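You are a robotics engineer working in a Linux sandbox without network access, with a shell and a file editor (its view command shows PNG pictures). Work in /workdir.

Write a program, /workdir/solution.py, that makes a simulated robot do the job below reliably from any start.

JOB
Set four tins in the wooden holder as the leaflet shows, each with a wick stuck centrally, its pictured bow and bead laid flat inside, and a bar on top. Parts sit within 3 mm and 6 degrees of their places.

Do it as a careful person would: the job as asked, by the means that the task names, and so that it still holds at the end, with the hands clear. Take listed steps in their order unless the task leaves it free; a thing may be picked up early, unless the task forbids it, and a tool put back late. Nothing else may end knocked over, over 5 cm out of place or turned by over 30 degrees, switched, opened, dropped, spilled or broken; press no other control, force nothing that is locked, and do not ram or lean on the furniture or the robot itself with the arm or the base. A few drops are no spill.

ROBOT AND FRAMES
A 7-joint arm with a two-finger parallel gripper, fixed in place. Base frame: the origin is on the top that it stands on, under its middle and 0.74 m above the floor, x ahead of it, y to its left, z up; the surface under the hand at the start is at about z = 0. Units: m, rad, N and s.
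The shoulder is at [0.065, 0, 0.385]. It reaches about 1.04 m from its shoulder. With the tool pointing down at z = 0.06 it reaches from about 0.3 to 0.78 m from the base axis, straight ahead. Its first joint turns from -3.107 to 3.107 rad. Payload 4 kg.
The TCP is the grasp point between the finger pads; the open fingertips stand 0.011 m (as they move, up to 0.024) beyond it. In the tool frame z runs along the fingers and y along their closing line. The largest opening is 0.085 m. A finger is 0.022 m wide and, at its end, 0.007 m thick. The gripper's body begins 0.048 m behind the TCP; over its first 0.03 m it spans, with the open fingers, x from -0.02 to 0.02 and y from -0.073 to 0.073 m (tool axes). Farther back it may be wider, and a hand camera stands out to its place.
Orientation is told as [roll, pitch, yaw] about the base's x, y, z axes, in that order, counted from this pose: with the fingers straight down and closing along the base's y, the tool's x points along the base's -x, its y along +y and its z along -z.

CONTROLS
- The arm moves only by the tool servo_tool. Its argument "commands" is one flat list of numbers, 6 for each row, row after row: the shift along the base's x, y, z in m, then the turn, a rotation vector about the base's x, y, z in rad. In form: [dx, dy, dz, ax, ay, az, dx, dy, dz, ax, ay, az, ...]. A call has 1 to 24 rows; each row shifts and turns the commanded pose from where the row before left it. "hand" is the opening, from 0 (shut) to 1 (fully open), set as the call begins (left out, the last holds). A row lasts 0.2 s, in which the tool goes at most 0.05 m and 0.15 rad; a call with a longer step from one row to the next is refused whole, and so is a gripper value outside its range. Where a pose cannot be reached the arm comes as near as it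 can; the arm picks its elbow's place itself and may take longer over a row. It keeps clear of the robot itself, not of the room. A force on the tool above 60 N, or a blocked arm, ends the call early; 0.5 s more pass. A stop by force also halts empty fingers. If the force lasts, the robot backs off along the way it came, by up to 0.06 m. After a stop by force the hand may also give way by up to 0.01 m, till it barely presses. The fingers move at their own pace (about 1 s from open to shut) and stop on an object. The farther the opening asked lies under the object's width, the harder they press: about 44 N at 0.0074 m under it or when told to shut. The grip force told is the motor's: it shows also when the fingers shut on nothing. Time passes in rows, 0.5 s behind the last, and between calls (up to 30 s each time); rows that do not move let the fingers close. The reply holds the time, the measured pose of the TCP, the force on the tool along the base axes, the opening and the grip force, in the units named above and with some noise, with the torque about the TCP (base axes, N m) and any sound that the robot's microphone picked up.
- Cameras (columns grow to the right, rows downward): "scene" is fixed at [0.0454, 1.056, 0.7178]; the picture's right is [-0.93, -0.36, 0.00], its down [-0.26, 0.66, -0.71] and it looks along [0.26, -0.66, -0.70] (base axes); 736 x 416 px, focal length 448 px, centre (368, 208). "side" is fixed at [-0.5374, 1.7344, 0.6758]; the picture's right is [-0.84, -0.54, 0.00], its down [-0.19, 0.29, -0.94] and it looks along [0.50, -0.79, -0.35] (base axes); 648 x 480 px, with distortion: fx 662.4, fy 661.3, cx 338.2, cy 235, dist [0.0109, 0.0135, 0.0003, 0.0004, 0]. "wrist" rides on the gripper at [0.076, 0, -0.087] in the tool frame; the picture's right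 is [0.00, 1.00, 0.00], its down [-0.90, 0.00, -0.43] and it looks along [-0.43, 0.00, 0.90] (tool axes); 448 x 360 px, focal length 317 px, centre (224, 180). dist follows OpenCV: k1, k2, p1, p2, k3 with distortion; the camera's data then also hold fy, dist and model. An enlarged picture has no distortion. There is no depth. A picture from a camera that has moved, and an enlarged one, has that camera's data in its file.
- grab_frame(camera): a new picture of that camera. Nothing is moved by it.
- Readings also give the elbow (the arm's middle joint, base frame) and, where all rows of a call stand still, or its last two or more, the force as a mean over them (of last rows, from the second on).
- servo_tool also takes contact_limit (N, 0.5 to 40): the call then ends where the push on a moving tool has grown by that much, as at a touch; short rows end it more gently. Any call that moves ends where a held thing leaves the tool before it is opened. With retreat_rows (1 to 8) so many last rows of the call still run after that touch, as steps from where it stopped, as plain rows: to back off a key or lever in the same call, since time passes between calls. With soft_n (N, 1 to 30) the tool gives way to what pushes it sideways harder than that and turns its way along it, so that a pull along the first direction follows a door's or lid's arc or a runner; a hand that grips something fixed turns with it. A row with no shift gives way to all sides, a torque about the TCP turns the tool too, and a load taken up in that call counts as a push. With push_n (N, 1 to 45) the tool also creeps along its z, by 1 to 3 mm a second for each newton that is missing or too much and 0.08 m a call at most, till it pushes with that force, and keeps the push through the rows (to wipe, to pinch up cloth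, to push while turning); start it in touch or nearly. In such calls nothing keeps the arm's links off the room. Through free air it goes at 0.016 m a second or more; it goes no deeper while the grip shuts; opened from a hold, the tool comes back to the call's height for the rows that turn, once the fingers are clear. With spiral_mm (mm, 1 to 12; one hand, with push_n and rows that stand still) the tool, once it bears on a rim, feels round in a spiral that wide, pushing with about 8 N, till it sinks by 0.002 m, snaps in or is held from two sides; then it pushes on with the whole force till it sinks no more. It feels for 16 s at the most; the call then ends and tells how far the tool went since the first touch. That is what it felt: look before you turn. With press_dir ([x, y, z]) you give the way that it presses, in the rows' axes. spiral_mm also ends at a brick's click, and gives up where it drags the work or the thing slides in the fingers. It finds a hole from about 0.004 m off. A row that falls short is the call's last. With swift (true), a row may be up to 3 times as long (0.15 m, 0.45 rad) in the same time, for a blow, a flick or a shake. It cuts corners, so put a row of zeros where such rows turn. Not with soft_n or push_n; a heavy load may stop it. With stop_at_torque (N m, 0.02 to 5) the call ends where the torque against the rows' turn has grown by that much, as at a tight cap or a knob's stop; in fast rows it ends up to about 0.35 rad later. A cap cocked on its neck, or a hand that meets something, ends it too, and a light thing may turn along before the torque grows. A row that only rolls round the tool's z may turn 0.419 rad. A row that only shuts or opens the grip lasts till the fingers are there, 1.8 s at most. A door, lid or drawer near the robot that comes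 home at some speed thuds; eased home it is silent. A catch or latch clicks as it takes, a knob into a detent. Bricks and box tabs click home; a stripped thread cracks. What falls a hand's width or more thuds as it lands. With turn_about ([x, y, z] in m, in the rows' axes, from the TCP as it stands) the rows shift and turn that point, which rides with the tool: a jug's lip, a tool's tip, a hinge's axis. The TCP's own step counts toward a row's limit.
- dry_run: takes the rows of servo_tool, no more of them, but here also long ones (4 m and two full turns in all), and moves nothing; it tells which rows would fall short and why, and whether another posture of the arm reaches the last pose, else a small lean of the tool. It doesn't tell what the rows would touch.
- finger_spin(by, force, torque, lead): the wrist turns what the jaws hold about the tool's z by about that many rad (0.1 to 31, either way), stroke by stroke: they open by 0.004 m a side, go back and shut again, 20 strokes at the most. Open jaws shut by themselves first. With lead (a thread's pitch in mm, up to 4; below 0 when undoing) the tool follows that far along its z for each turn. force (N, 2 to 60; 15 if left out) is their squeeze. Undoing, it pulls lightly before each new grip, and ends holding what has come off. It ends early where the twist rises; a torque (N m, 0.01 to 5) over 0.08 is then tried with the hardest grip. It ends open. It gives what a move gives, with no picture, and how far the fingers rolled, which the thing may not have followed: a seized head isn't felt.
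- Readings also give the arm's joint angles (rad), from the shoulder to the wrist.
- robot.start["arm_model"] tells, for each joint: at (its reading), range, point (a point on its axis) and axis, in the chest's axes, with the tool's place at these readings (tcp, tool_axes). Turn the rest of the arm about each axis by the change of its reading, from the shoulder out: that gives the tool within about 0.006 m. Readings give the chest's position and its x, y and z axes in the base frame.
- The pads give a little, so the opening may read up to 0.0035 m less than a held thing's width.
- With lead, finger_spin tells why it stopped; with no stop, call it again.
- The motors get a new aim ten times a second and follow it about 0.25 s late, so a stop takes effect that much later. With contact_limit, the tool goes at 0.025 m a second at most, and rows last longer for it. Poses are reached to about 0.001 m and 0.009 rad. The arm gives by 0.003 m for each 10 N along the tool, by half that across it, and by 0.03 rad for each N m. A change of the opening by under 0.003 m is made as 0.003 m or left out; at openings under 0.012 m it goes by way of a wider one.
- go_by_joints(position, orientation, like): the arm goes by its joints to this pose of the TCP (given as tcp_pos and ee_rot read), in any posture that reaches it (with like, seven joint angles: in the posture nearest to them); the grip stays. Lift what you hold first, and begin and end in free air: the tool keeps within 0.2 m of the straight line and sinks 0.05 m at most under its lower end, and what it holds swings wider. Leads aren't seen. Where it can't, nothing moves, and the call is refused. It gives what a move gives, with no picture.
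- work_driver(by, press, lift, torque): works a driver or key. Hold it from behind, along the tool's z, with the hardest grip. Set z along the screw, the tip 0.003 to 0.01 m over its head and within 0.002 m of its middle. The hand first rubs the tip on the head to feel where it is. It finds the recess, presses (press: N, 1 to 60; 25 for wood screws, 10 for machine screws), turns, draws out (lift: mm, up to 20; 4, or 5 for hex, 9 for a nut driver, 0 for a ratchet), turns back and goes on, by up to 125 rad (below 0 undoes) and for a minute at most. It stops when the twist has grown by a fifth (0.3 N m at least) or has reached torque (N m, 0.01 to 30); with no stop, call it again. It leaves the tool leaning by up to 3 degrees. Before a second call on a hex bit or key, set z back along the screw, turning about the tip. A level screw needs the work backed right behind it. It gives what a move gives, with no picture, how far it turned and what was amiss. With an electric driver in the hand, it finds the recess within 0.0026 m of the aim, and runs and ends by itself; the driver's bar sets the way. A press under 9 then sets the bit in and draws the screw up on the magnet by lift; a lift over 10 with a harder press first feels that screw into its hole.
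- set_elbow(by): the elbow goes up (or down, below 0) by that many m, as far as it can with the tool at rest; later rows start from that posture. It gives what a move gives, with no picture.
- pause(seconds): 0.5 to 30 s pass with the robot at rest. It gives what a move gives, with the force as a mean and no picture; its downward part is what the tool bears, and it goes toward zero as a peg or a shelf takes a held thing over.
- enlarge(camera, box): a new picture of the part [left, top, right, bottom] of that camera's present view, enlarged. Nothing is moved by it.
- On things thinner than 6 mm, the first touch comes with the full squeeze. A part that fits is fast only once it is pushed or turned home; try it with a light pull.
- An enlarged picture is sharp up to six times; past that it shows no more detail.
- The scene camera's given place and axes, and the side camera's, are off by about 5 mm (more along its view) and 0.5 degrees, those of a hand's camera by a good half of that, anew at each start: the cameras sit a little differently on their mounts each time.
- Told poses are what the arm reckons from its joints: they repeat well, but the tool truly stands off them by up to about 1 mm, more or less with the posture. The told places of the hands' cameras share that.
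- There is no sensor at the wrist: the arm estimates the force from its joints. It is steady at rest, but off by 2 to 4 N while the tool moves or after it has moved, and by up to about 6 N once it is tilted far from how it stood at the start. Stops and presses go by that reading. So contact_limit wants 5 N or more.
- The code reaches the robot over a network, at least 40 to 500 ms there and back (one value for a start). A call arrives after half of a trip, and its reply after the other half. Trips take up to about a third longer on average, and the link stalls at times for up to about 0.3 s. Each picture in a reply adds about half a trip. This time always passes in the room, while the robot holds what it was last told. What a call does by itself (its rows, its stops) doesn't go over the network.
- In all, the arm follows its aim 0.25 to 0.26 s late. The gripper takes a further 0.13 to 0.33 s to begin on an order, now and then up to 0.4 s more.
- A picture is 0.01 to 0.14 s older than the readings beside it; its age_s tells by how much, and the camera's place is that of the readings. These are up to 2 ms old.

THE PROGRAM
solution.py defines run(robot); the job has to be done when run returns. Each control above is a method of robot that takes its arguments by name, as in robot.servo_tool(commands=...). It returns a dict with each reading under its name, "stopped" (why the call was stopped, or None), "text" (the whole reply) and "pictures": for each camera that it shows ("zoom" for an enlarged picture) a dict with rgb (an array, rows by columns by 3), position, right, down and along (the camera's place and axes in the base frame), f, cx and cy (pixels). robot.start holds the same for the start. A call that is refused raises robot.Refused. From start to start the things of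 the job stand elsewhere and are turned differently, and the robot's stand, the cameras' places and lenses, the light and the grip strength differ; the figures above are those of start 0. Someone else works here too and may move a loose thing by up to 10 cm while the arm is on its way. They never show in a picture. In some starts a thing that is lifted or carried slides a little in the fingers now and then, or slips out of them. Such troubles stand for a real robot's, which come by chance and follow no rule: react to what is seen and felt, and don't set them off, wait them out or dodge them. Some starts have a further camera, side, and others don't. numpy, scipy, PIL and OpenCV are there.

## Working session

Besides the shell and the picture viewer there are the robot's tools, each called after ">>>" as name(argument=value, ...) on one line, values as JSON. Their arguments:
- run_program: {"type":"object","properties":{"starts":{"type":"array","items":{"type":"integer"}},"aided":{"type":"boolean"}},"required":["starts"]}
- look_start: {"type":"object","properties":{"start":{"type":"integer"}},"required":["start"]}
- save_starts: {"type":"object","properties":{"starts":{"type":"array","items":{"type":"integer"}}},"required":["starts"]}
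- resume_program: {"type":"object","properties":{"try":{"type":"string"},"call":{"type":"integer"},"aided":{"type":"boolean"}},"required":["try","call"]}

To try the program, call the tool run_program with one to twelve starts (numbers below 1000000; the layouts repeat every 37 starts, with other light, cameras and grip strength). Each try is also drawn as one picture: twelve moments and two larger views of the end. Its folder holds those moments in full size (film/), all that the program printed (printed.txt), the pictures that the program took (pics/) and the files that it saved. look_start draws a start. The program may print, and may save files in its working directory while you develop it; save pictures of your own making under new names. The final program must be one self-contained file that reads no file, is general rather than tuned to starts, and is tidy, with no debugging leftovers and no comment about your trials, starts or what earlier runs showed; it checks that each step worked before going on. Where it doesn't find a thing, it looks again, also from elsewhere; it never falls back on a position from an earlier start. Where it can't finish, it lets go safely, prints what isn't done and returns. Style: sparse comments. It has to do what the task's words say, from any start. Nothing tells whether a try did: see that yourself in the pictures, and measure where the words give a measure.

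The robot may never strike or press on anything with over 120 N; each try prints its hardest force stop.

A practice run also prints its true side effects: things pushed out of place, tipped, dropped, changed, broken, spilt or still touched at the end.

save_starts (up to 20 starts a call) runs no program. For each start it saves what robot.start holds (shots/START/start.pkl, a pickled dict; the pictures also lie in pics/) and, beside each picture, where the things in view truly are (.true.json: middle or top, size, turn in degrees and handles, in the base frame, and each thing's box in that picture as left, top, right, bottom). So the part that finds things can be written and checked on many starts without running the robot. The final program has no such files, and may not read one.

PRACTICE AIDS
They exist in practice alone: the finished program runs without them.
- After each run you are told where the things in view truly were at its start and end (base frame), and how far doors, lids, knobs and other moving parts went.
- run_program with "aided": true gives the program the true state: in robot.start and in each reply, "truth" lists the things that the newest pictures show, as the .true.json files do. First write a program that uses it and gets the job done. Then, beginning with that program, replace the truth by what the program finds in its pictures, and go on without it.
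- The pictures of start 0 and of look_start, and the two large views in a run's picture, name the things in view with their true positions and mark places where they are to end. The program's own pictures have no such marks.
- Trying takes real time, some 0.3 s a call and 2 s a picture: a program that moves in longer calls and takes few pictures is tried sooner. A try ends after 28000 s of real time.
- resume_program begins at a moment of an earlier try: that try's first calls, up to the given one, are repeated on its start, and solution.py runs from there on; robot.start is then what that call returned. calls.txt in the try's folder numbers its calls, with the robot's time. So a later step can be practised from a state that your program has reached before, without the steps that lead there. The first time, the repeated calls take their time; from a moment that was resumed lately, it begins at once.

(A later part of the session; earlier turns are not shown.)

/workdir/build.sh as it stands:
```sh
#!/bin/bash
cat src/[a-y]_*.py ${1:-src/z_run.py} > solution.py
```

```bash
cd /workdir && cat src/d_find.py
```

```text
# ---------------------------------------------------------------- finding the parts

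@dataclass(eq=False)
class Part:
    kind: str
    foot: np.ndarray  # the middle of its underside
    yaw: float = 0.0  # along a bar; from a bow's tails to its knot
    axis: np.ndarray = field(default_factory=UP.copy)  # from a wick's tab to its tip
    tone: np.ndarray = None
    score: float = 0.0
    placed: bool = False
    flat: bool = True  # whether a bead's hole is upright, or a bow lies on its back

    @property
    def frame(self):
        return Frame(self.foot, self.yaw)

    @property
    def middle(self):
        return self.foot + self.axis * {"tin": TIN_H, "wick": WICK_H, "bar": BAR_H, "bow": BOW_H, "bead": 2 * BEAD_MID}[self.kind] / 2

    @property
    def lying(self):
        return self.axis[2] < 0.7


class Palette:
    """The tones of the bench, the wood, the labels' paper and their inks, in this light."""

    def __init__(self, views, holder):
        grid = Grid(holder, 0.28, 0.001)
        tones, count = mosaic(views, grid, HOLDER_TOP, lambda view: view.tone)

        def middle(mask):
            return np.median(tones[mask & (count > 0)], axis=0)

        self.bench = middle(abs(grid.local).max(-1) > 0.11)
        self.wood = middle(holder_pattern(grid.local) > 0)
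        inks = [[ndimage.binary_erosion(mask) for mask in label_ink(grid.local - label)] for label in LABELS]
        self.inks = {"bead": [middle(disc) for disc, _ in inks], "bow": [middle(symbol) for _, symbol in inks]}
        paper = tones[np.any([np.all(abs(grid.local - label) < LABEL_HALF, -1) for label in LABELS], 0)]
        self.paper = np.median(paper[paper[:, 0] > np.percentile(paper[:, 0], 70)], axis=0)

    @staticmethod
    def off(view, tone):
        return np.hypot(view.tone[..., 1] - tone[1], view.tone[..., 2] - tone[2])

    def bare(self, view):
        return ramp(self.off(view, self.bench), 0.1, 0.06)

    def wooden(self, view):
        return ramp(self.off(view, self.wood), 0.24, 0.14)

    def grey(self, view):
        return ramp(self.off(view, self.paper), 0.2, 0.15) * (1 - self.bare(view))

    def creamy(self, view):
        return ramp(self.off(view, self.paper + [0, -0.01, -0.1]), 0.3, 0.15)

    def gaudy(self, view):
        plain = np.minimum.reduce([self.off(view, tone) for tone in (self.bench, self.wood, self.paper)])
        dark = np.median(view.tone[::4, ::4, 0]) - view.tone[..., 0]
        return np.maximum(ramp(plain, 0.17, 0.3), ramp(dark, 0.5, 0.8))


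def mean_under(image, mask):
    kernel = np.float32(mask)
    return cv2.filter2D(image, -1, kernel / kernel.sum(), borderType=cv2.BORDER_REPLICATE)


def summits(scores, least, spacing):
    """(row, column) of the local maxima above `least`, the best first."""
    rows, cols = np.nonzero((scores > least) & (scores == ndimage.maximum_filter(scores, 5)))
    found = []
    for k in np.argsort(-scores[rows, cols])[:3000]:
        if all(np.hypot(rows[k] - r, cols[k] - c) > spacing for r, c in found):
            found.append((rows[k], cols[k]))
    return found


def best_turn(step, half, yaws, score):
    """For each cell the best of score(local) over the yaws, and that yaw."""
    patch = Grid(Frame(np.zeros(3)), half, step).points(0)
    best, angle = None, 0.0
    for yaw in yaws:
        scores = score(Frame(np.zeros(3), yaw).into(patch))
        best = scores if best is None else np.maximum(best, scores)
        angle = np.where(scores >= best, yaw, angle)
    return best, angle


def inside(local, half):
    return np.all(abs(local) <= half, -1)


def spot_tins(views, area, palette):
    grid = Grid(*area, 0.002)
    grey, count = mosaic(views, grid, 0.022, palette.grey)
    grey[count == 0] = 1
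    radius = np.linalg.norm(Grid(grid.frame, 0.04, grid.step).local, axis=-1)
    scores = mean_under(grey, radius < 0.025) - mean_under(grey, (radius > 0.032) & (radius < 0.038))
    return [Part("tin", grid.place(col, row), score=scores[row, col]) for row, col in summits(scores, 0.5, 20)]


def spot_bars(views, area, palette, holder):
    grid = Grid(*area, 0.0015)
    wood, _ = mosaic(views, grid, 0.009, palette.wooden)
    local = holder.into(grid.points(0))
    wood[np.all((local > HOLDER_LOW - 0.001) & (local < HOLDER_HIGH + 0.001), -1)] = 0
    scores, yaws = best_turn(grid.step, 0.047, np.radians(np.arange(0, 180, 5)), lambda local: (
        mean_under(wood, inside(local, BAR_HALF))
        - mean_under(wood, inside(local, BAR_HALF + 0.007) & ~inside(local, BAR_HALF + 0.002))))
    return [Part("bar", grid.place(col, row), grid.frame.yaw + yaws[row, col], score=scores[row, col])
            for row, col in summits(scores, 0.5, 12)]


def spot_trinkets(views, area, palette, holder):
    """Bows and beads, told apart by their shape."""
    grid = Grid(*area, 0.0008)
    gaudy, _ = mosaic(views, grid, 0.009, palette.gaudy)
    tones, _ = mosaic(views, grid, 0.009, lambda view: view.tone)
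    blobs, _ = ndimage.label(cv2.morphologyEx(np.uint8(gaudy > 0.5), cv2.MORPH_OPEN, np.ones((3, 3))))
    found = []
    for k, box in enumerate(ndimage.find_objects(blobs), 1):
        mask = ndimage.binary_fill_holes(blobs[box] == k)
        if not 110e-6 < mask.sum() * grid.step ** 2 < 340e-6:
            continue
        cells = np.argwhere(mask)[:, ::-1] + [box[1].start, box[0].start]
        sizes, ways = np.linalg.eigh(np.cov(cells.T * grid.step))
        short, long = np.sqrt(sizes)
        foot = grid.place(*cells.mean(0))
        if any(inside(holder.into(foot) - label, LABEL_HALF) for label in LABELS) or short < 0.0023 or long > 0.008:
            continue
        tone = np.median(tones[box][ndimage.binary_erosion(mask)], axis=0)
        found.append(Part("bow" if long > 1.3 * short else "bead", foot, grid.frame.yaw + heading(ways[:, 0]), tone=tone))
    return found


def ridge(middle, left, right):
    """How much the middle stands out from both its sides, from 0 to 1."""
    weights = np.float32([1, 4, 4])
    strength = np.maximum(((middle - left) * (middle - right)) @ weights, 0)
    return strength / (strength + 0.06 ** 2)


def spot_standing_wicks(views, area, palette):
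    """An upright line runs toward the point below the camera in every picture."""
    grid = Grid(*area, 0.001)
    total, count = 0.0, 0.0
    for view in views:
        pixels = np.float32(np.indices(view.free.shape)[::-1]).transpose(1, 2, 0)
        away = pixels - view.project(at_height(view.position, 0.0))
        side = away[..., ::-1] * [1, -1] / (np.linalg.norm(away, axis=-1, keepdims=True) + 1e-6)
        side = np.float32(side * 0.0025 * view.scale(view.ray_to(view.centre, 0.03)))
        sides = (cv2.remap(view.tone, np.float32(pixels + s * side), None, cv2.INTER_LINEAR,
                           borderMode=cv2.BORDER_REPLICATE) for s in (1, -1))
        lines = cv2.dilate(ridge(view.tone, *sides) * palette.creamy(view), np.ones((3, 3)))
        heights = np.linspace(0.017, 0.052, 6)
        seen = (view.warp(grid, heights[0], view.free) > 0.99) & (view.warp(grid, heights[-1], view.free) > 0.99)
        total = total + seen * np.mean([view.warp(grid, z, lines) for z in heights], axis=0) ** 2
        count = count + seen
    scores = np.float32(total / (count + 0.5))
    return [Part("wick", grid.place(col, row), score=scores[row, col]) for row, col in summits(scores, 0.2, 5)]


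def spot_lying_wicks(views, area, palette):
    """Thin, level lines of about a wick's length; either end may be the tab."""
    found = []
    for view in views:
        grid = Grid(Frame(view.ray_to(view.centre, 0.0)), 0.16, 0.0008)
        tone = view.warp(grid, 0.006, view.tone)
        gate = ndimage.binary_erosion(view.warp(grid, 0.006, view.free) > 0.99, iterations=5)
        gate = gate * view.warp(grid, 0.006, palette.creamy(view))
        patch = Grid(grid.frame, 0.04, grid.step).points(0)
        best, angle = np.zeros(grid.shape, np.float32), np.zeros(grid.shape)
        for yaw in np.radians(np.arange(0, 180, 6)):
            side = unit(yaw + np.pi / 2)[:2] * 0.0024 / grid.step
            lines = ridge(tone, *(cv2.warpAffine(tone, np.c_[np.eye(2), s * side], grid.shape) for s in (1, -1))) * gate
            along, across = np.moveaxis(Frame(grid.frame.origin, yaw).into(patch), -1, 0)
            scores = (mean_under(lines, (abs(across) < 0.0005) & (abs(along) < 0.021))
                      - 1.5 * mean_under(lines, (abs(across) < 0.0005) & (abs(abs(along) - 0.036) < 0.004)))
            angle = np.where(scores > best, yaw, angle)
            best = np.maximum(best, scores)
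        for row, col in summits(best, 0.4, 15):
            middle, axis = grid.place(col, row, 0.006), unit(angle[row, col])
            if abs(area[0].into(middle)).max() < area[1]:
                found.append(Part("wick", middle - axis * WICK_H / 2, axis=axis, score=best[row, col]))
    return found


def square_to(axis):
    """Two unit vectors at right angles to an axis."""
    first = np.cross(axis, UP if abs(axis[2]) < 0.7 else unit(0))
    return np.array([first, np.cross(axis, first)]) / np.linalg.norm(first)


def circle(axis, radius, n):
    return ring(radius, 0, n)[:, :2] @ square_to(axis)


def tab_ring(foot, axis, n):
    return foot + 0.0008 * axis + circle(axis, TAB_R, n)


def loop(points):
    """A closed curve as points and tangents."""
    return points, np.roll(points, -1, 0) - np.roll(points, 1, 0)


LINE, EDGE, HUE = None, (1, 6, 6), (0.05, 6, 6)


def trace(view, points, tangents, mark, reach):
    """Looks across an outline for a thin LINE, an EDGE or a change of HUE; gives pixels, normals and weights."""
    pixels = view.project(points)
    along = view.project(points + 1e-4 * tangents / np.linalg.norm(tangents, axis=1, keepdims=True)) - pixels
    scale, step = view.scale(points.mean(0)), 0.0002
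    length = np.linalg.norm(along, axis=1)
    normals = along[:, ::-1] * [1, -1] / (length[:, None] + 1e-9)
    pad, n = 13, int(round(reach / step))
    offsets = np.arange(-n - pad, n + pad + 1) * step
    probes = np.float32(np.clip(pixels[:, None] + normals[:, None] * (offsets * scale)[:, None], -9, 9e3))
    tone = cv2.remap(view.tone, probes, None, cv2.INTER_LINEAR)
    usable = cv2.remap(view.free, probes, None, cv2.INTER_LINEAR).min(1) > 0.99
    if mark is LINE:
        middle, side = ndimage.uniform_filter1d(tone, 9, axis=1), ndimage.uniform_filter1d(tone, 3, axis=1)
        strength = ((middle - np.roll(side, 11, 1)) * (middle - np.roll(side, -11, 1))) @ [1, 4, 4]
        usable &= length > 0.17e-4 * scale
    else:
        width = max(2, int(round(1 / scale / step)))
        strength = ((np.roll(tone, width, 1) - np.roll(tone, -width, 1)) ** 2 * mark).sum(-1)
    strength, offsets = np.sqrt(np.maximum(strength, 0))[:, pad - 1:1 - pad], offsets[pad - 1:1 - pad]
    tops = (strength[:, 1:-1] >= strength[:, :-2]) & (strength[:, 1:-1] >= strength[:, 2:])
    k = 1 + np.argmax(tops * strength[:, 1:-1] * (1 - 0.6 * (offsets[1:-1] / reach) ** 2), axis=1)
    rows = np.arange(len(k))
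    a, top, b = (strength[rows, k + d] for d in (-1, 0, 1))
    found = offsets[k] + step * np.clip(0.5 * (b - a) / np.maximum(2 * top - a - b, 1e-9), -1, 1)
    weights = tops[rows, k - 1] * ramp(top, 0.04, 0.14)
    return pixels + normals * (found * scale)[:, None], normals / scale, np.where(usable, weights, np.nan)


def fit_outline(views, model, start, spread, reaches):
    """Fits model(x, view), a list of (points, tangents, mark), to the pictures.

    Gives x and, for each item of the list, the share of it that the pictures bear out.
    """
    x = start = np.array(start, float)
    if not views:
        return x, [0.0, 0.0]
    for reach in reaches:
        traces = [[trace(view, *curve, reach) for curve in model(x, view)] for view in views]
        weights = np.nan_to_num(np.concatenate([t[2] for row in traces for t in row]))

        def misses(y):
            return np.concatenate([((view.project(curve[0]) - t[0]) * t[1]).sum(1)
                                   for view, row in zip(views, traces) for curve, t in zip(model(y, view), row)])

        miss = misses(x)
        slopes = np.column_stack([(misses(x + 0.01 * d) - miss) * 100 for d in np.diag(spread)])
        step = np.zeros(len(x))
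        for _ in range(8):
            trust = weights / (1 + ((miss + slopes @ step) / max(0.0003, reach / 3)) ** 2) ** 2 / 0.0008 ** 2
            step = -np.linalg.solve((slopes.T * trust) @ slopes + np.eye(len(x)),
                                    (slopes.T * trust) @ miss + (x - start) / spread)
        x = x + step * spread
    shares = []
    for curves in zip(*[[trace(view, *curve, 0.0008)[2] for curve in model(x, view)] for view in views]):
        weights = np.concatenate(curves)
        shares.append(np.nansum(weights) / max(np.isfinite(weights).sum(), 0.4 * len(curves[0])))
    return x, shares


def showing(views, point):
    """The views that show a place, the steepest first."""
    views = [view for view in views if view.sees(point + ring(0.006, 0, 4)).all()]
    return sorted(views, key=lambda view: apart(view.position, point))


def tipped(axis, by):
    """The axis tipped by two small angles."""
    axis = axis + np.asarray(by) @ square_to(axis)
    return axis / np.linalg.norm(axis)


def stem_line(foot, axis, spots):
    return foot + np.outer(spots, axis), np.tile(axis, (len(spots), 1)), LINE


def fit_wick(views, wick, reaches=(0.003, 0.0015, 0.001), lift=0.003, sway=0.03, held=False):
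    """The wick as the pictures show it, scored by its tab and, unless the fingers hide that, its stem."""
    def model(x, view):
        axis = tipped(wick.axis, x[3:])
        tab = (*loop(tab_ring(x[:3], axis, 32)), EDGE)
        return [tab] if held else [tab, stem_line(x[:3], axis, np.linspace(0.01, WICK_H - 0.003, 16))]

    x, shares = fit_outline(views, model, [*wick.foot, 0, 0], np.array([0.005, 0.005, lift, sway, sway]), reaches)
    axis = tipped(wick.axis, x[3:])
    return replace(wick, foot=x[:3], axis=axis, yaw=heading(axis) if wick.lying else wick.yaw, score=np.prod(shares))


def fit_tip(view, wick):
    """An upright wick by its tip, from above: parts beside it may hide its tab."""
    tip, along = loop(ring(STEM_R, WICK_H - 0.0004, 16))
    fits = [fit_outline([view], lambda x, view: [(at_height(x, wick.foot[2]) + tip, along, HUE)], wick.foot[:2] + by[:2],
                        np.array([0.002, 0.002]), (0.0012, 0.0008, 0.0005)) for by in [np.zeros(3), *ring(0.0015, 0, 6)]]
    x, shares = max(fits, key=lambda fit: fit[1][0] - 30 * apart(fit[0], wick.foot))
    return replace(wick, foot=at_height(x, wick.foot[2]), score=ramp(shares[0], 0.4, 1))


def fit_lying_wick(views, wick):
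    """Fits the stem, then looks along its line for the tab and the tip."""
    x, shares = fit_outline(views, lambda x, view: [stem_line(x[:3], tipped(wick.axis, x[3:]), np.linspace(-0.016, 0.016, 14))],
                            [*wick.middle, 0, 0], np.array([0.005, 0.005, 0.003, 0.1, 0.1]), (0.004, 0.002, 0.001))
    middle, axis = x[:3], tipped(wick.axis, x[3:])
    if shares[0] < 0.6 or not 0 < middle[2] < 0.025:
        return replace(wick, score=0.0)
    spots = np.arange(-55, 56) * 0.001
    across = np.cross(axis, UP)

    def borne_out(points, tangents, mark):
        points = (middle + points + spots[:, None, None] * axis).reshape(-1, 3)
        weights = np.array([trace(view, points, np.tile(tangents, (len(spots), 1)), mark, 0.0008)[2] for view in views])
        weights = weights.reshape(len(views), len(spots), -1)
        return np.nansum(weights, (0, 2)) / np.maximum(np.isfinite(weights).sum((0, 2)), 1)

    stem = borne_out(np.zeros((1, 3)), axis[None], LINE)
    tab = borne_out(*loop(tab_ring(np.zeros(3), axis, 16)), EDGE)
    beside = borne_out(np.outer([-0.013, -0.011, 0.011, 0.013], across), np.tile(across, (4, 1)), EDGE)
    options = []
    for way in (1, -1):
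        for k in range(11, 44):
            line_from_tab, at = stem[::way][k:], k if way > 0 else -1 - k
            score = (line_from_tab[10:51].mean() * tab[at] * (1 - 0.6 * beside[at])
                     * (1 - 0.8 * line_from_tab[57:65].mean()) * (1 - 0.8 * stem[::way][k - 11:k - 4].mean()))
            options.append((score, spots[at], way))
    score, spot, way = max(options)
    found = fit_wick(views, replace(wick, foot=middle + spot * axis, axis=way * axis), (0.0015, 0.001), 0.002, 0.05)
    return replace(found, score=score)


def fit_rim(views, tin, reaches=(0.005, 0.0025, 0.001)):
    rim, along = loop(ring(TIN_R, TIN_H - 0.0005, 60))
    x, shares = fit_outline(views, lambda x, view: [(at_height(x, tin.foot[2]) + rim, along, HUE)],
                            tin.foot[:2], np.array([0.01, 0.01]), reaches)
    return replace(tin, foot=at_height(x, tin.foot[2]), score=shares[0])


def fit_tin(views, tin):
    """Finds a tin by its rim. The rim's gleam pulls that fit aside, so the edge of the floor refines it."""
    tin = fit_rim(views, tin)
    edge, along = loop(ring(FLOOR_R, TIN_FLOOR, 72))

    def shown(view):
        eye = view.position - tin.foot - edge
        return np.linalg.norm((edge + eye * (TIN_H - TIN_FLOOR) / eye[:, 2:])[:, :2], axis=1) < TIN_R - 0.0028

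    x, _ = fit_outline([view for view in views if view.scale(tin.foot) > 2500 and shown(view).sum() > 20],
                       lambda x, view: [(at_height(x, tin.foot[2]) + edge[shown(view)], along[shown(view)], EDGE)],
                       tin.foot[:2], np.array([0.0012, 0.0012]), (0.0016, 0.0012, 0.0008))
    return replace(tin, foot=at_height(x, tin.foot[2]))


def fit_bar(views, bar, reaches=(0.0035, 0.002, 0.001)):
    """Fits the edges of a bar's top and its hole."""
    def model(x, view):
        frame, top = Frame(x, x[2]), bar.foot[2] + BAR_H - 0.0008
        sides = frame.out(list(itertools.product(np.linspace(-0.034, 0.034, 16), (-BAR_HALF[1], BAR_HALF[1]))), top)
        ends = frame.out(list(itertools.product((-BAR_HALF[0], BAR_HALF[0]), (-0.004, 0, 0.004))), top)
        return [(sides, np.tile(unit(x[2]), (len(sides), 1)), EDGE), (*loop(frame.out([0, 0], top) + ring(0.0032, 0, 20)), EDGE),
                (ends, np.tile(unit(x[2] + np.pi / 2), (len(ends), 1)), EDGE)]

    x, shares = fit_outline(views, model, [*bar.foot[:2], bar.yaw], np.array([0.01, 0.01, 0.2]), reaches)
    return replace(bar, foot=at_height(x, bar.foot[2]), yaw=x[2], score=min(shares[:2]))


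# Ellipsoids: middle (x, y, z), half-lengths, and turn about z. A bow's x runs from its tails to its knot.
BOW_LOBES = np.array([[0.0012, 0, 0.004, 0.0029, 0.0024, 0.004, 0]] + [
    [x, side * y, z, a, b, c, side * twist] for side in (1, -1) for x, y, z, a, b, c, twist in (
        (0.0, 0.0064, 0.0037, 0.003, 0.0049, 0.0036, 0.23),
        (0.003, 0.0061, 0.0037, 0.0031, 0.0052, 0.0036, -0.42),
        (-0.0036, 0.0037, 0.0024, 0.0016, 0.0038, 0.0018, 0.85))])
BEAD_LOBES = np.array([[0, 0, BEAD_MID, BEAD_R - 0.0002, BEAD_R - 0.0002, BEAD_R - 0.0003, 0]])


def cover(lobes, place, eye, rays):
    """How far each ray lies inside the shape, from 0 to 1."""
    frame, depth = Frame(place, place[3]), -np.ones(len(rays))
    for lobe in lobes:
        squash = turn(-UP * (frame.yaw + lobe[6])) / lobe[3:6, None]
        start, ways = squash @ (eye - frame.out(lobe[:2], place[2] + lobe[2])), rays @ squash.T
        miss = np.sqrt(np.maximum(start @ start - (ways @ start) ** 2 / (ways ** 2).sum(1), 0))
        depth = np.maximum(depth, (1 - miss) * lobe[3:6].mean())
    return 0.5 + 0.5 * np.tanh(depth / 0.0004)


def contour(lobes, part, view, hidden):
    """Points and tangents, from the part's foot, of its outline as a view shows it."""
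    place, points, tangents = np.append(part.foot, part.yaw), [], []
    for k, lobe in enumerate(lobes):
        stretch, middle = turn(UP * (part.yaw + lobe[6])) * lobe[3:6], part.frame.out(lobe[:2], part.foot[2] + lobe[2])
        eye = np.linalg.solve(stretch, view.position - middle)
        rim, along = loop(middle + circle(eye / np.linalg.norm(eye), 1.0, 24 if len(lobes) > 1 else 60) @ stretch.T)
        shown = cover(np.delete(lobes, k, 0), place, view.position, rim - view.position) < 0.1
        shown &= view.sample(rim, hidden) < 0.01
        points.append(rim[shown] - part.foot)
        tangents.append(along[shown])
    return np.vstack(points), np.vstack(tangents)


def fit_trinket(views, part, palette, wicks=()):
    """Fits a bow or a bead, by its colour and, in close-ups, its outline; wicks may stand before it."""
    lobes, sights, hidden = BOW_LOBES if part.kind == "bow" else BEAD_LOBES, [], {}
    points = Grid(Frame(part.foot), 0.018, 0.0005).points(part.middle[2])
    for view in views:
        hidden[view] = np.zeros(view.free.shape, bool)
        for wick in wicks:
            if apart(wick.foot, view.position) < apart(part.foot, view.position) or wick.lying:
                hidden[view] |= view.outline(np.vstack([wick.foot + s * wick.axis + ring(0.002, 0, 8) for s in (0.004, WICK_H)]))
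        tone, seen = view.sample(points, view.tone), view.sees(points) & (view.sample(points, hidden[view]) < 0.01)
        if seen.sum() < 300:
            continue
        vivid = np.linalg.norm((part.tone - palette.paper)[1:])
        alike = ramp(np.linalg.norm((tone - part.tone)[..., 1:], axis=-1) / max(vivid, 0.5), 0.55, 0.35)
        if vivid < 0.3:
            darkest, usual = np.percentile(tone[seen][:, 0], [3, 70])
            alike = alike * ramp((tone[..., 0] - darkest) / max(usual - darkest, 0.5), 0.55, 0.35) * (darkest < usual - 0.5)
        alike = np.maximum(alike, ndimage.binary_fill_holes(alike > 0.5) & (alike <= 0.5))
        sights.append((view.position, (points - view.position)[seen], alike[seen]))
    if not any(alike.any() for *_, alike in sights):
        return replace(part, score=0.0)
    coloured = np.concatenate([alike for *_, alike in sights])

    def shape(x):
        return np.concatenate([cover(lobes, np.array([x[0], x[1], part.foot[2], x[2]]), eye, rays) for eye, rays, _ in sights])

    def by_outline(start):
        curves = {view: contour(lobes, replace(part, foot=at_height(start, part.foot[2]), yaw=start[2]), view, hidden[view])
                  for view in views}

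        def model(x, view):
            spin = turn((x[2] - start[2]) * UP).T
            return [(at_height(x, part.foot[2]) + curves[view][0] @ spin, curves[view][1] @ spin, EDGE)]

        x, shares = fit_outline([view for view in views if len(curves[view][0]) > 8], model, start,
                                np.array([0.003, 0.003, 0.15 if part.kind == "bow" else 1e-4]), (0.0015, 0.001, 0.0007))
        return shares[0] * (shape(x) @ coloured) / max(shape(x).sum(), 1), x

    starts = [np.array([*part.foot[:2], part.yaw + a]) for a in ((0, np.pi) if part.kind == "bow" else (0,))]
    fits = [least_squares(lambda x: shape(x) - coloured, start, x_scale=[0.001, 0.001, 0.1], max_nfev=25) for start in starts]
    x = min(fits, key=lambda fit: fit.cost).x
    if views[0].scale(part.foot) > 4000:
        score, x = max(by_outline(starts[0]), by_outline(x), key=lambda fit: fit[0])
    else:
        score = np.minimum(shape(x), coloured).sum() / np.maximum(shape(x), coloured).sum()
    return replace(part, foot=at_height(x, part.foot[2]), yaw=wrap(x[2]) if part.kind == "bow" else part.yaw, score=score)


def sees_through(view, bead):
    """Whether the grey floor shows through a bead's hole; a gleam is grey as well, but brighter."""
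    grid = Grid(Frame(bead.foot), 0.005, 0.00025)
    rgb, radius = view.sample(grid.points(bead.middle[2])) + 10, np.linalg.norm(grid.local, axis=-1)
    body, middle = np.median(rgb[radius > 0.002], axis=0), rgb[radius < 0.0008]
    strong, weak = body.argmax(), body.argmin()
    dull = np.log(middle[:, strong] / middle[:, weak]) < 0.35 * np.log(body[strong] / body[weak])
    return (dull & (middle[:, strong] < 1.6 * body[strong])).sum() >= 3
```

```bash
cd /workdir && cat src/c_view.py; cat exp/dev.py exp/cont.py res.sh mk4.sh exp/x4.py; cat vv.py
```

```text
# ---------------------------------------------------------------- pictures

class View:
    """A picture with its camera; for the hand's camera also the opening of the fingers."""

    def __init__(self, picture, gap=None):
        self.rgb = np.asarray(picture["rgb"], np.float32)
        self.told = np.array(picture["position"], float), np.array([picture[k] for k in ("right", "down", "along")], float)
        self.position, self.axes = self.told
        self.f, self.centre = picture["f"], np.array([picture["cx"], picture["cy"]]) - 0.5
        self.gap = gap
        self.free = np.ones(self.rgb.shape[:2], np.float32)

    def mounted(self, error):
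        """Allows for the camera sitting off its told place, and masks the fingers and the robot's stand."""
        position, axes = self.told[0] - error[6] * UP, self.told[1]
        self.position, self.axes = position + error[:3] @ axes, turn(error[3:6]).T @ axes
        tool = Pose(position - axes.T @ CAMERA_AXES @ CAMERA_AT, axes.T @ CAMERA_AXES)
        self.free[:] = 1
        for low, high in finger_boxes(self.gap):
            self.hide(tool.out(corners(low, high)))
        stand = corners(*STAND)
        if ((stand - self.position) @ self.axes[2]).min() > 0.02:
            self.hide(stand)
        return self

    def hide(self, points):
        self.free[self.outline(points)] = 0

    def project(self, points):
        d = (np.asarray(points) - self.position) @ self.axes.T
        return self.centre + self.f * d[..., :2] / np.maximum(d[..., 2:], 1e-3)

    def ray_to(self, pixel, z):
        ray = np.append((np.asarray(pixel) - self.centre) / self.f, 1.0) @ self.axes
        return self.position + ray * (z - self.position[2]) / ray[2]

    def scale(self, point):
        """Pixels to the metre at a point."""
        return self.f / max((point - self.position) @ self.axes[2], 1e-3)

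    def outline(self, points):
        hull = cv2.convexHull(np.clip(self.project(points) * 8, -2e5, 2e5).astype(np.int32))
        return cv2.fillConvexPoly(np.zeros(self.free.shape, np.uint8), hull, 1, shift=3) > 0

    def sample(self, points, image=None):
        image = self.rgb if image is None else image
        pixels = np.clip(self.project(points), -9, 9e3).astype(np.float32)
        flat = pixels.reshape(-1, pixels.shape[-2], 2)
        values = cv2.remap(np.asarray(image, np.float32), flat, None, cv2.INTER_LINEAR)
        return values.reshape(pixels.shape[:-1] + image.shape[2:])

    def sees(self, points):
        return self.sample(points, self.free) > 0.99

    def warp(self, grid, z, image):
        """The image laid on a level grid at the height z."""
        first, across, down = grid.place(0, 0, z), grid.place(1, 0, z), grid.place(0, 1, z)
        lens = np.array([[self.f, 0, self.centre[0]], [0, self.f, self.centre[1]], [0, 0, 1]])
        matrix = lens @ self.axes @ np.column_stack([across - first, down - first, first - self.position])
        return cv2.warpPerspective(np.asarray(image, np.float32), matrix, grid.shape[::-1],
                                   flags=cv2.INTER_LINEAR | cv2.WARP_INVERSE_MAP)

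    @cached_property
    def tone(self):
        """Brightness and two colour ratios, as logarithms: shade and exposure change only the first."""
        r, g, b = np.moveaxis(np.log(cv2.GaussianBlur(self.rgb, (0, 0), 0.7) + 10), -1, 0)
        return np.dstack([(r + g + b) / 3, r - g, b - g])


def stitch(tiles):
    """One picture from two rows of two, with their exposures evened out."""
    def join(a, b):
        gain = np.median((a[:, -1].sum(-1) + 10) / (b[:, 0].sum(-1) + 10))
        return np.hstack([a / np.sqrt(gain), b * np.sqrt(gain)])

    upper, lower = (join(*(np.float32(tile["rgb"]) for tile in row)).swapaxes(0, 1) for row in tiles)
    return dict(tiles[0][0], rgb=np.ascontiguousarray(join(upper, lower).swapaxes(0, 1)))


def mosaic(views, grid, z, measure):
    """The mean of measure(view) over the views that see each cell, and their number."""
    total, count = 0.0, 0.0
    for view in views:
        seen = view.warp(grid, z, view.free) > 0.99
        values = view.warp(grid, z, measure(view))
        total, count = total + values * (seen if values.ndim == 2 else seen[..., None]), count + seen
    return np.float32(total / np.maximum(count if total.ndim == 2 else count[..., None], 1)), count


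def ramp(x, low, high):
    return np.clip((x - low) / (high - low), 0, 1)


def warmth(rgb):
    return (rgb[..., 0] - rgb[..., 2]) / (rgb.sum(-1) + 30)


def holder_pattern(local):
    wood = np.all((local > HOLDER_LOW) & (local < HOLDER_HIGH), -1)
    for label in LABELS:
        wood &= ~np.all(abs(local - label) < LABEL_HALF, -1)
    return wood.astype(np.float32)


def find_holder(view, about, half, step, yaws):
    """The best match of the wooden block with its four labels, and how good it is."""
    grid = Grid(Frame(about), half + 0.125, step)
    points = grid.points(HOLDER_TOP)
    image = warmth(view.sample(points))
    seen = view.sees(points)
    image = np.where(seen, image, np.median(image[seen]) if seen.any() else 0).astype(np.float32)
    patch = Grid(Frame(np.zeros(3)), 0.125, step)
    best = (0.0, None)
    for yaw in yaws:
        pattern = cv2.GaussianBlur(holder_pattern(Frame(np.zeros(3), yaw).into(patch.points(0))), (0, 0), 0.7)
        _, score, _, (col, row) = cv2.minMaxLoc(cv2.matchTemplate(image, pattern, cv2.TM_CCOEFF_NORMED))
        if score > best[0]:
            best = (score, Frame(grid.place(col + patch.mid, row + patch.mid), yaw))
    return best[1], best[0]


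def peak(scores):
    """The place of the highest score, between the cells, as (column, row), and that score."""
    _, top, _, (col, row) = cv2.minMaxLoc(scores)
    place = np.array([col, row], float)
    if 0 < col < scores.shape[1] - 1 and 0 < row < scores.shape[0] - 1:
        for k, (a, b) in enumerate((scores[row, [col - 1, col + 1]], scores[[row - 1, row + 1], col])):
            place[k] += 0.5 * (b - a) / max(2 * top - a - b, 1e-9)
    return place, top


def label_ink(local):
    """Masks of the bead's disc and of the bow's symbol on a label."""
    disc = np.linalg.norm(local - (DISCS - LABELS)[0], axis=-1) < 0.0058
    across, along = np.moveaxis(abs(local - (SYMBOLS - LABELS)[0]), -1, 0)
    return disc, (along < 0.0113) & (across < np.maximum(0.0016, 0.52 * along))


def find_label(view, holder, k):
    """The pixel at the middle of a label, or None."""
    grid = Grid(Frame(holder.out(LABELS[k]), holder.yaw), 0.036, 0.0003)
    points = grid.points(HOLDER_TOP)
    paper = np.all(abs(grid.local) < LABEL_HALF, -1)
    if not view.sees(points)[np.all(abs(grid.local) < LABEL_HALF + 0.005, -1)].all():
        return None
    rgb = view.sample(points)
    white = np.percentile(rgb[paper], 85, axis=0)
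    image = np.clip(((rgb / white).min(-1) - 0.6) / 0.35, 0, 1).astype(np.float32)
    disc, symbol = label_ink(grid.local)
    half = np.round((LABEL_HALF + 0.002) / grid.step).astype(int)
    pattern = cv2.GaussianBlur((paper & ~disc & ~symbol).astype(np.float32), (0, 0), 1.5)
    pattern = pattern[grid.mid - half[1]:grid.mid + half[1] + 1, grid.mid - half[0]:grid.mid + half[0] + 1]
    place, score = peak(cv2.matchTemplate(image, pattern, cv2.TM_CCOEFF_NORMED))
    return view.project(grid.place(*(place + half), HOLDER_TOP)) if score > 0.65 else None


def calibrate(views, holder):
    """From the labels: the hand camera's mounting error with the bench's height, and the holder's frame."""
    sights = [(view, k, find_label(view, holder, k)) for view in views for k in range(4)]
    sights = [sight for sight in sights if sight[2] is not None]
    if len(sights) < 14:
        raise Trouble("the holder's labels were not seen often enough")

    def misses(x):
        labels = Frame(x[6:9], x[9]).out(LABELS, HOLDER_TOP + x[8])
        camera_turn, out = turn(x[3:6]), []
        for view, k, pixel in sights:
            position, axes = view.told
            d = ((labels[k] - position) @ axes.T - x[:3]) @ camera_turn
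            out.append((view.centre + view.f * d[:2] / d[2] - pixel) * d[2] / view.f / 0.0004)
        return np.concatenate(out + [x[:3] / 0.006, x[3:6] / 0.01, x[8:9] / 0.002])

    fit = least_squares(misses, np.r_[np.zeros(6), holder.origin[:2], 0.0, holder.yaw], loss="soft_l1", x_scale=0.001)
    spread = 0.0004 * np.median(abs(fit.fun[:-7]))
    if spread > 0.001:
        raise Trouble("the hand's camera could not be calibrated")
    return np.append(fit.x[:6], fit.x[8]), Frame(at_height(fit.x[6:8], 0.0), fit.x[9])


import time, pickle
np.set_printoptions(suppress=True, linewidth=200, precision=2)
class PK(pickle.Pickler):
    def persistent_id(self,o):
        if isinstance(o,type) and globals().get(o.__name__) is o: return o.__name__
class UP_(pickle.Unpickler):
    def persistent_load(self,name): return globals()[name]
import builtins
class Proxy:
    def __init__(s,r): s.r,s.n,s.truth=r,0,None
    def __getattr__(s,k):
        f=getattr(s.r,k)
        if k in('start','Refused'): return f
        def g(**kw):
            s.n+=1; rep=f(**kw)
            if k not in('enlarge','grab_frame','dry_run'):
                c=np.reshape(kw.get('commands',[0]*6),(-1,6))
                builtins.print(s.n,f"{rep['clock']:.0f}s",k[:5],len(c),np.round(c.sum(0)*1000,1),'->',np.round(np.array(rep['tcp_pos'])*1000,1),np.round(np.array(rep['ee_rot'])*1000),'q',np.round(rep['joint angles'],2),'F',np.round(rep['wrist_force']),rep['finger_gap'],(rep['stopped'] or '')[:60],file=TRACE,flush=True)
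            if rep.get('truth') and k in('enlarge','grab_frame'): s.truth=rep['truth']
            return rep
        return g
def run(robot):
    global TRACE; TRACE=open('trace.txt','w')
    robot=Proxy(robot)
    if 'STATES' in globals():
        globals()['STATE']=STATES[min(STATES,key=lambda t:abs(t-robot.r.start['clock']))]
        robot.start=dict(robot.r.start,pictures={'wrist':dict(rgb=np.zeros((360,448,3)),f=316.9,cx=224.,cy=180.)})
    job = Job(robot); job.patience=3; t0=time.time(); LOG=open('log.txt','w'); VIEWS=[]
    def log(*a): print(f'{job.arm.reply["clock"]:.0f}s', *a, file=LOG, flush=True)
    def loc(p):
        h=job.world.holder
        return f'{p.kind} {np.append(h.into(p.foot),p.foot[2])*1000} yaw {np.degrees(wrap(p.yaw-h.yaw)):.1f}'+(f' ax {p.axis}' if p.kind=='wick' else '')+f' sc {p.score:.2f}'
    def hook(obj,name,after):
        f=getattr(obj,name)
        def g(*a,**k):
            r=f(*a,**k); after(r,*a,**k); return r
        setattr(obj,name,g)
    hook(job,'take_stock',lambda r,v:(log('STOCK',round(time.time()-t0),*['\n    '+loc(p) for p in job.world.parts if not p.placed]),pickle.dump(([(x.rgb.clip(0,255).astype(np.uint8),x.told,x.f,x.centre,x.gap) for x in v],job.mount,job.holder.origin,job.holder.yaw),open(f'survey{job.surveys}.pkl','wb'))))
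    hook(job,'apply',lambda r,m,h,v:log('mount',m*1000,h.origin*1000,np.degrees(h.yaw)))
    hook(job,'plan',lambda r,ps,k:log('PLAN',k,loc(r[0]),'cost',round(r[1].cost,2),'direct',r[1].direct,'rights',r[1].rights,'lean',np.degrees(r[1].pose.tilt).round(),'twist',round(r[1].pose.twist,2),'w',r[1].wide))
    n=[0]
    def true(p):
        T=robot.truth; T=T.get('things',[]) if isinstance(T,dict) else T or []
        T=[t for t in T if p.kind==t['name'].split()[-1]]
        if not T: return ''
        t=min(T,key=lambda t:apart(t['centre'],p.middle)); h=job.world.holder
        if apart(t['centre'],p.middle)>0.03: return ''
        return f"TRUE {np.append(h.into(np.array(t['centre'])),t['centre'][2])*1000} yaw {np.degrees(wrap(np.radians(t['yaw']+90)-h.yaw)):.0f} tilt {t['tilt']}"
    def seen(r,p,**k): log('  look #%d'%n[0],loc(r),'d',np.round(job.world.holder.into(r.foot)-job.world.holder.into(p.foot),5)*1000,round(np.degrees(wrap(r.yaw-p.yaw)),1),true(r))
    step=job.step; job.true=true
    def dumped(kind,k):
        PK(open(f'state_{kind}{k}_{robot.n}.pkl','wb')).dump({a:getattr(job,a) for a in('mount','world','done','holder','ghosts','surveys','play')}); step(kind,k)
    job.step=dumped
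    hook(job,'look_at',seen)
    def keep(r,*a): VIEWS.append((r.rgb.astype(np.uint8),r.told,r.f,r.centre,r.gap)); n[0]=len(VIEWS)-1
    hook(job,'close_up',keep)
    hook(job,'feel',lambda r,by:log('  feel',by*1000,r,'z',round(job.arm.pose.p[2]*1000,1),'F',job.arm.force))
    hook(job,'take',lambda r,*a:log('  took gap',job.arm.gap,job.arm.reply['grip_force'],'q',np.round(job.arm.reply['joint angles'],1)))
    hook(job,'lifts_tin',lambda r,k:log('  lifts',r))
    hook(job.arm,'glide',lambda r,g,w:log('  glide left',round((g.p-job.arm.pose.p)@w*1000,2)))
    def insp(r,k):
        f=Frame(job.world.pocket(k),job.holder.yaw)
        log('INSPECT #%d'%n[0],k,*[f"| {p.kind} {f.into(p.foot)*1000} {np.degrees(job.twist_off(p)):.1f} m{job.misfit(p,k):.2f} s{p.score:.2f}"+(' t'+true(p).split()[-1] if true(p) else '') for p in job.contents(k)])
    hook(job,'inspect',insp)
    hook(job.arm,'unflip',lambda r:log('  UNFLIP',job.arm.reply['joint angles']))
    hook(job,'park',lambda r:log('  parked'))
    hook(job,'study',lambda r,w:log('  studied',loc(w)))
    hook(job.arm,'note',lambda r,rep:r and log('  STOP',r[:150],'gap',rep['finger_gap']))
    hook(job.arm,'can_follow',lambda r,p:r or log('  dry run says no'))
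    globals()['print']=lambda *a,**k:(builtins.print(*a,**k), k.get('file') or builtins.print('!!',*a,file=LOG,flush=True))
    try:
        if 'STATE' in globals():
            import io,zlib,base64
            job.__dict__.update(UP_(io.BytesIO(zlib.decompress(base64.b64decode(STATE)))).load())
            job.arm.level=job.mount[6]; job.arm.note(job.arm.reply); job.arm.rest(1)
            experiment(job,log)
        else: job.get_bearings(); job.work()
    except (Trouble, robot.Refused) as trouble:
        print(f"Stopping: {trouble}")
    finally:
        job.finish()
        pickle.dump((VIEWS,job.mount,job.holder.origin,job.holder.yaw),open('views.pkl','wb'))
        print('real',round(time.time()-t0))
def experiment(job,log):
    job.work()
#!/bin/bash
# res.sh RUN "STARTS" KINDk EXPFILE
./build.sh exp/dev.py; cat $4 >> solution.py; echo 'STATES={}' >> solution.py
for s in $2; do f=$(ls runs/$1_start$s/state_$3_*.pkl | head -1); n=${f##*_}; n=${n%.pkl}; echo $f
python - >> solution.py <<P
import zlib,base64,re
t=[l for l in open('runs/$1_start$s/trace.txt') if int(l.split()[0])<=$n][-1].split()[1][:-1]
print('STATES[%s]='%t,base64.b64encode(zlib.compress(open('$f','rb').read())))
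P
done; ls -la solution.py
./build.sh exp/dev.py; cat exp/x4.py >> solution.py; python - >> solution.py <<'P'
import zlib,base64
print('STATES={0:',base64.b64encode(zlib.compress(open('runs/053_start3/state_bar3_276.pkl','rb').read())),'}')
P
TILT=-0.025
def experiment(job,log):
    arm=job.arm; k=3; f=Frame(job.world.pocket(k),job.holder.yaw)
    a=TILT*unit(job.holder.yaw); s=np.array([-0.4,0.2,-2.8])/1000-np.cross(a,-0.022*UP)
    arm.send([[*(s/2),*(a/2)]]*2); arm.rest(1)
    job.done['bar'][k]=bar=Part('bar',f.out([-0.0014,0.0005],0.030),job.holder.yaw+np.pi/2)
    log('  W release at',round(arm.pose.p[2]*1000,1),f.into(arm.pose.p)*1000,arm.reply['ee_rot']); job.close_up(job.done['tin'][k].middle,0.034)
    arm.open_to(0.022); arm.rest(1); arm.shift(0.065*UP,0.012); job.inspect(k)
from lib import *
from tools import *
def views(run):
    V,mount,o,yaw=pickle.load(open(run+'/views.pkl','rb'))
    return [mk(v,mount) for v in V],Frame(o,yaw)
def mk(v,mount):
    rgb,told,f,c,gap=v
    return View(dict(rgb=rgb,position=told[0],right=told[1][0],down=told[1][1],along=told[1][2],f=f,cx=c[0]+.5,cy=c[1]+.5),gap).mounted(mount)
def survey(run,n=1):
    V,mount,o,yaw=pickle.load(open(f'{run}/survey{n}.pkl','rb'))
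    return [mk(v,mount) for v in V],Frame(o,yaw)
def bgr(v,mask=False):
    im=v.rgb.clip(0,255).astype(np.uint8)[:,:,::-1].copy()
    if mask:
        cs,_=cv2.findContours(np.uint8(v.free<.5),cv2.RETR_LIST,cv2.CHAIN_APPROX_NONE); cv2.drawContours(im,cs,-1,(0,0,255),1)
    return im
def dots(im,v,pts,col=(0,255,0)):
    for p in v.project(pts): cv2.circle(im,tuple(int(round(x*8)) for x in p),8,col,-1,cv2.LINE_AA,3)
    return im
import re
np.set_printoptions(suppress=True,precision=2,linewidth=200)
def looks(run):
    V,h=views(run); L={}
    for l in open(run+'/log.txt'):
        m=re.search(r'look #(\d+) (\w+) \[(.*?)\] yaw (\S+)(?: ax \[(.*?)\])?',l)
        if m:
            x=np.array(m[3].split(),float)/1000
            L[int(m[1])]=Part(m[2],h.out(x[:2],x[2]),h.yaw+np.radians(float(m[4])),np.array(m[5].split(),float) if m[5] else UP)
    return V,h,L
def show(run,ks,cols=3,scale=1.0,marks=True):
    V,h,L=looks(run); ims=[]
    for k in ks:
        im=bgr(V[k],marks)
        if k in L and marks: dots(im,V[k],body_points(L[k]))
        cv2.putText(im,str(k),(3,14),0,.5,(0,255,255)); ims.append(im)
    montage(ims,cols,scale=scale)
def crop(v,p,half,out=330):
    c=v.project(p); r=half*v.scale(p); s=out/2/r
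    M=np.array([[s,0,out/2-s*c[0]],[0,s,out/2-s*c[1]]])
    im=cv2.warpAffine(bgr(v),M,(out,out),flags=cv2.INTER_CUBIC)
    def mark(P,col=(0,255,0)):
        for q in v.project(P)*s+M[:,2]: cv2.circle(im,tuple(int(x) for x in q),1,col,-1)
        return im
    return im,mark
```

```bash
cd /workdir && ./res.sh 043 "2 3 8" bead0 exp/cont.py; cat last; cat exp/w4.py
```

```text
runs/043_start2/state_bead0_578.pkl
runs/043_start3/state_bead0_582.pkl
runs/043_start8/state_bead0_565.pkl
-rw-r--r-- 1 agent agent 1607290 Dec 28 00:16 solution.py
#!/bin/bash
r=$(ls -d runs/*_start* | tail -1); echo $r; grep -E "${1:- W |INSP|!!}" $r/log.txt | tr -s ' ' | sed 's/ 0.0 m/ m/g; s/ s[01]\.[0-9]*//g; s/ q .*//; s/INSPECT/I/; s/ t0//g' | cut -c1-${2:-230}
import random
PARS=[(0.0015,(0.003,)),(0.0015,(0.001,0.0016,0.003)),(0.0025,(0.003,)),(0.0007,(0.003,))]
def put_bead(self,k):
    arm,way=self.arm,-unit(self.world.holder.yaw); drop,steps=PAR
    self.carry_over(k,0.064); self.sight(k)
    goal=self.line_up(self.aim('bead',k)+drop*UP)
    self.check(arm.shift(at_height(goal.p-0.0016*way-arm.pose.p,0.0)))
    self.approach(goal.moved(-0.0016*way),-UP,0.0)
    self.check(arm.glide(goal,way))
    t=self.sight(k); seen=self.look_at(self.in_hand()); f=Frame(self.world.pocket(k),self.holder.yaw)
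    before,self.held=arm.gap,None; G=[before]; z=arm.pose.p[2]-goal.p[2]
    for w in steps:
        c=arm.reply['clock']; arm.open_to(before+w); G+=[round(arm.reply['clock']-c,2)]; arm.rest(1); G+=[arm.gap]
        if arm.gap>max(before+0.0006,2*BEAD_R+0.0004): break
    LOGF('  W',PAR,'dz',round(z*1000,1),'tin',f.into(t.foot)*1000,'bead',f.into(seen.foot)*1000,G)
    self.check(arm.shift(0.012*UP-0.0015*way,0.003)); self.check(arm.shift(0.058*UP,0.012))
    return at_height(seen.foot,self.aim('bead',k)[2]),0.0
Job.put_bead=put_bead
_bg=bead_grips
GRIPS['bead']=lambda b,w:[replace(g,squeeze=0.0122) for g in _bg(b,w)]
def experiment(job,log):
    globals()['LOGF']=log; n=0
    for k in range(4):
        job.inspect(k)
        for i in range(3):
            globals()['PAR']=PARS[n%len(PARS)]; n+=1
            if i==0: job.step('bead',k)
            else:
                b=job.done['bead'][k]
                if not b.flat or job.misfit(b,k)>1: break
                way=unit(job.holder.yaw); g=min((g for g in GRIPS['bead'](b,job.world) if g.direct and within_reach(g.pose)),key=lambda g:-g.pose.axes[:,2]@way*50+strain(g.pose))
                g.pose=carried(g.pose,b,b.foot,b.yaw+wrap(job.holder.yaw-heading(g.pose.axes[:,2])))
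                job.arm.open_to(0.0175); job.travel(g.pose.moved(0.06*UP)); p=replace(b); job.update(b,job.look_at(b)); g.pose=carried(g.pose,p,b.foot,b.yaw)
                job.approach(g.pose,-UP,0.02); job.feel(g.pose.p-job.arm.pose.p); job.arm.open_to(g.squeeze); job.arm.rest(2); job.held,job.grip=b,g; g.pose=job.arm.pose
                job.arm.shift(0.06*UP,0.01); log('  W regrip',job.arm.gap)
                b.foot,b.yaw=job.put_bead(k); job.inspect(k)
```

>>> resume_program(try="043_start3", call=582)

```text
start 3: the program ran to its end; ended at 1478 s after 521 calls; force stops 0; side effects: none; picture: runs/063_start3/film.png
truly, at the start (base frame, m): unwicked tin middle [0.12, 0.551, 0.013], turned -132.0 degrees; tabbed wick middle [0.37, 0.138, 0.027], turned 128.0 degrees; puffy black bow middle [0.292, 0.302, 0.008], turned -86.0 degrees; large yellow bead middle [0.245, 0.261, 0.011], turned -96.0 degrees; wick bar middle [0.38, 0.756, 0.006], turned -162.0 degrees; unwicked tin middle [0.225, 0.766, 0.013], turned 167.0 degrees; tabbed wick middle [0.174, 0.402, 0.027], turned 73.0 degrees; puffy red bow middle [0.209, 0.31, 0.008], turned -111.0 degrees; large green bead middle [0.329, 0.252, 0.011], turned -96.0 degrees; wick bar middle [0.405, 0.669, 0.006], turned -27.0 degrees; unwicked tin middle [0.305, 0.59, 0.013], turned 101.0 degrees; tabbed wick middle [0.148, 0.476, 0.027], turned -62.0 degrees; puffy blue bow middle [0.334, 0.298, 0.008], turned -96.0 degrees; large pink bead middle [0.204, 0.265, 0.011], turned -96.0 degrees; wick bar middle [0.448, 0.555, 0.006], turned -121.0 degrees; unwicked tin middle [0.108, 0.66, 0.013], turned 0.0 degrees
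truly, at the end (base frame, m): unwicked tin middle [0.331, 0.493, 0.019], turned -161.0 degrees; tabbed wick middle [0.33, 0.493, 0.035], turned -169.0 degrees; puffy black bow middle [0.344, 0.493, 0.013], turned -90.0 degrees; large yellow bead middle [0.318, 0.492, 0.016], turned -152.0 degrees; wick bar middle [0.238, 0.408, 0.035], turned -90.0 degrees; unwicked tin middle [0.239, 0.407, 0.019], turned 155.0 degrees; tabbed wick middle [0.33, 0.407, 0.035], turned 86.0 degrees; puffy red bow middle [0.344, 0.408, 0.013], turned -90.0 degrees; large green bead middle [0.318, 0.407, 0.016], turned -156.0 degrees; wick bar middle [0.331, 0.408, 0.035], turned 90.0 degrees; unwicked tin middle [0.332, 0.407, 0.019], turned 100.0 degrees; tabbed wick middle [0.237, 0.407, 0.035], turned -44.0 degrees; puffy blue bow middle [0.252, 0.501, 0.013], turned -54.0 degrees; large pink bead middle [0.235, 0.506, 0.015], turned 158.0 degrees; wick bar middle [0.238, 0.492, 0.035], turned -89.0 degrees; unwicked tin middle [0.24, 0.493, 0.019], turned 27.0 degrees
bead 1: the bow is not in its place
bar 1: the bead is not in its place
Not done: wick 4, bow 1, bead 1
real 282
```

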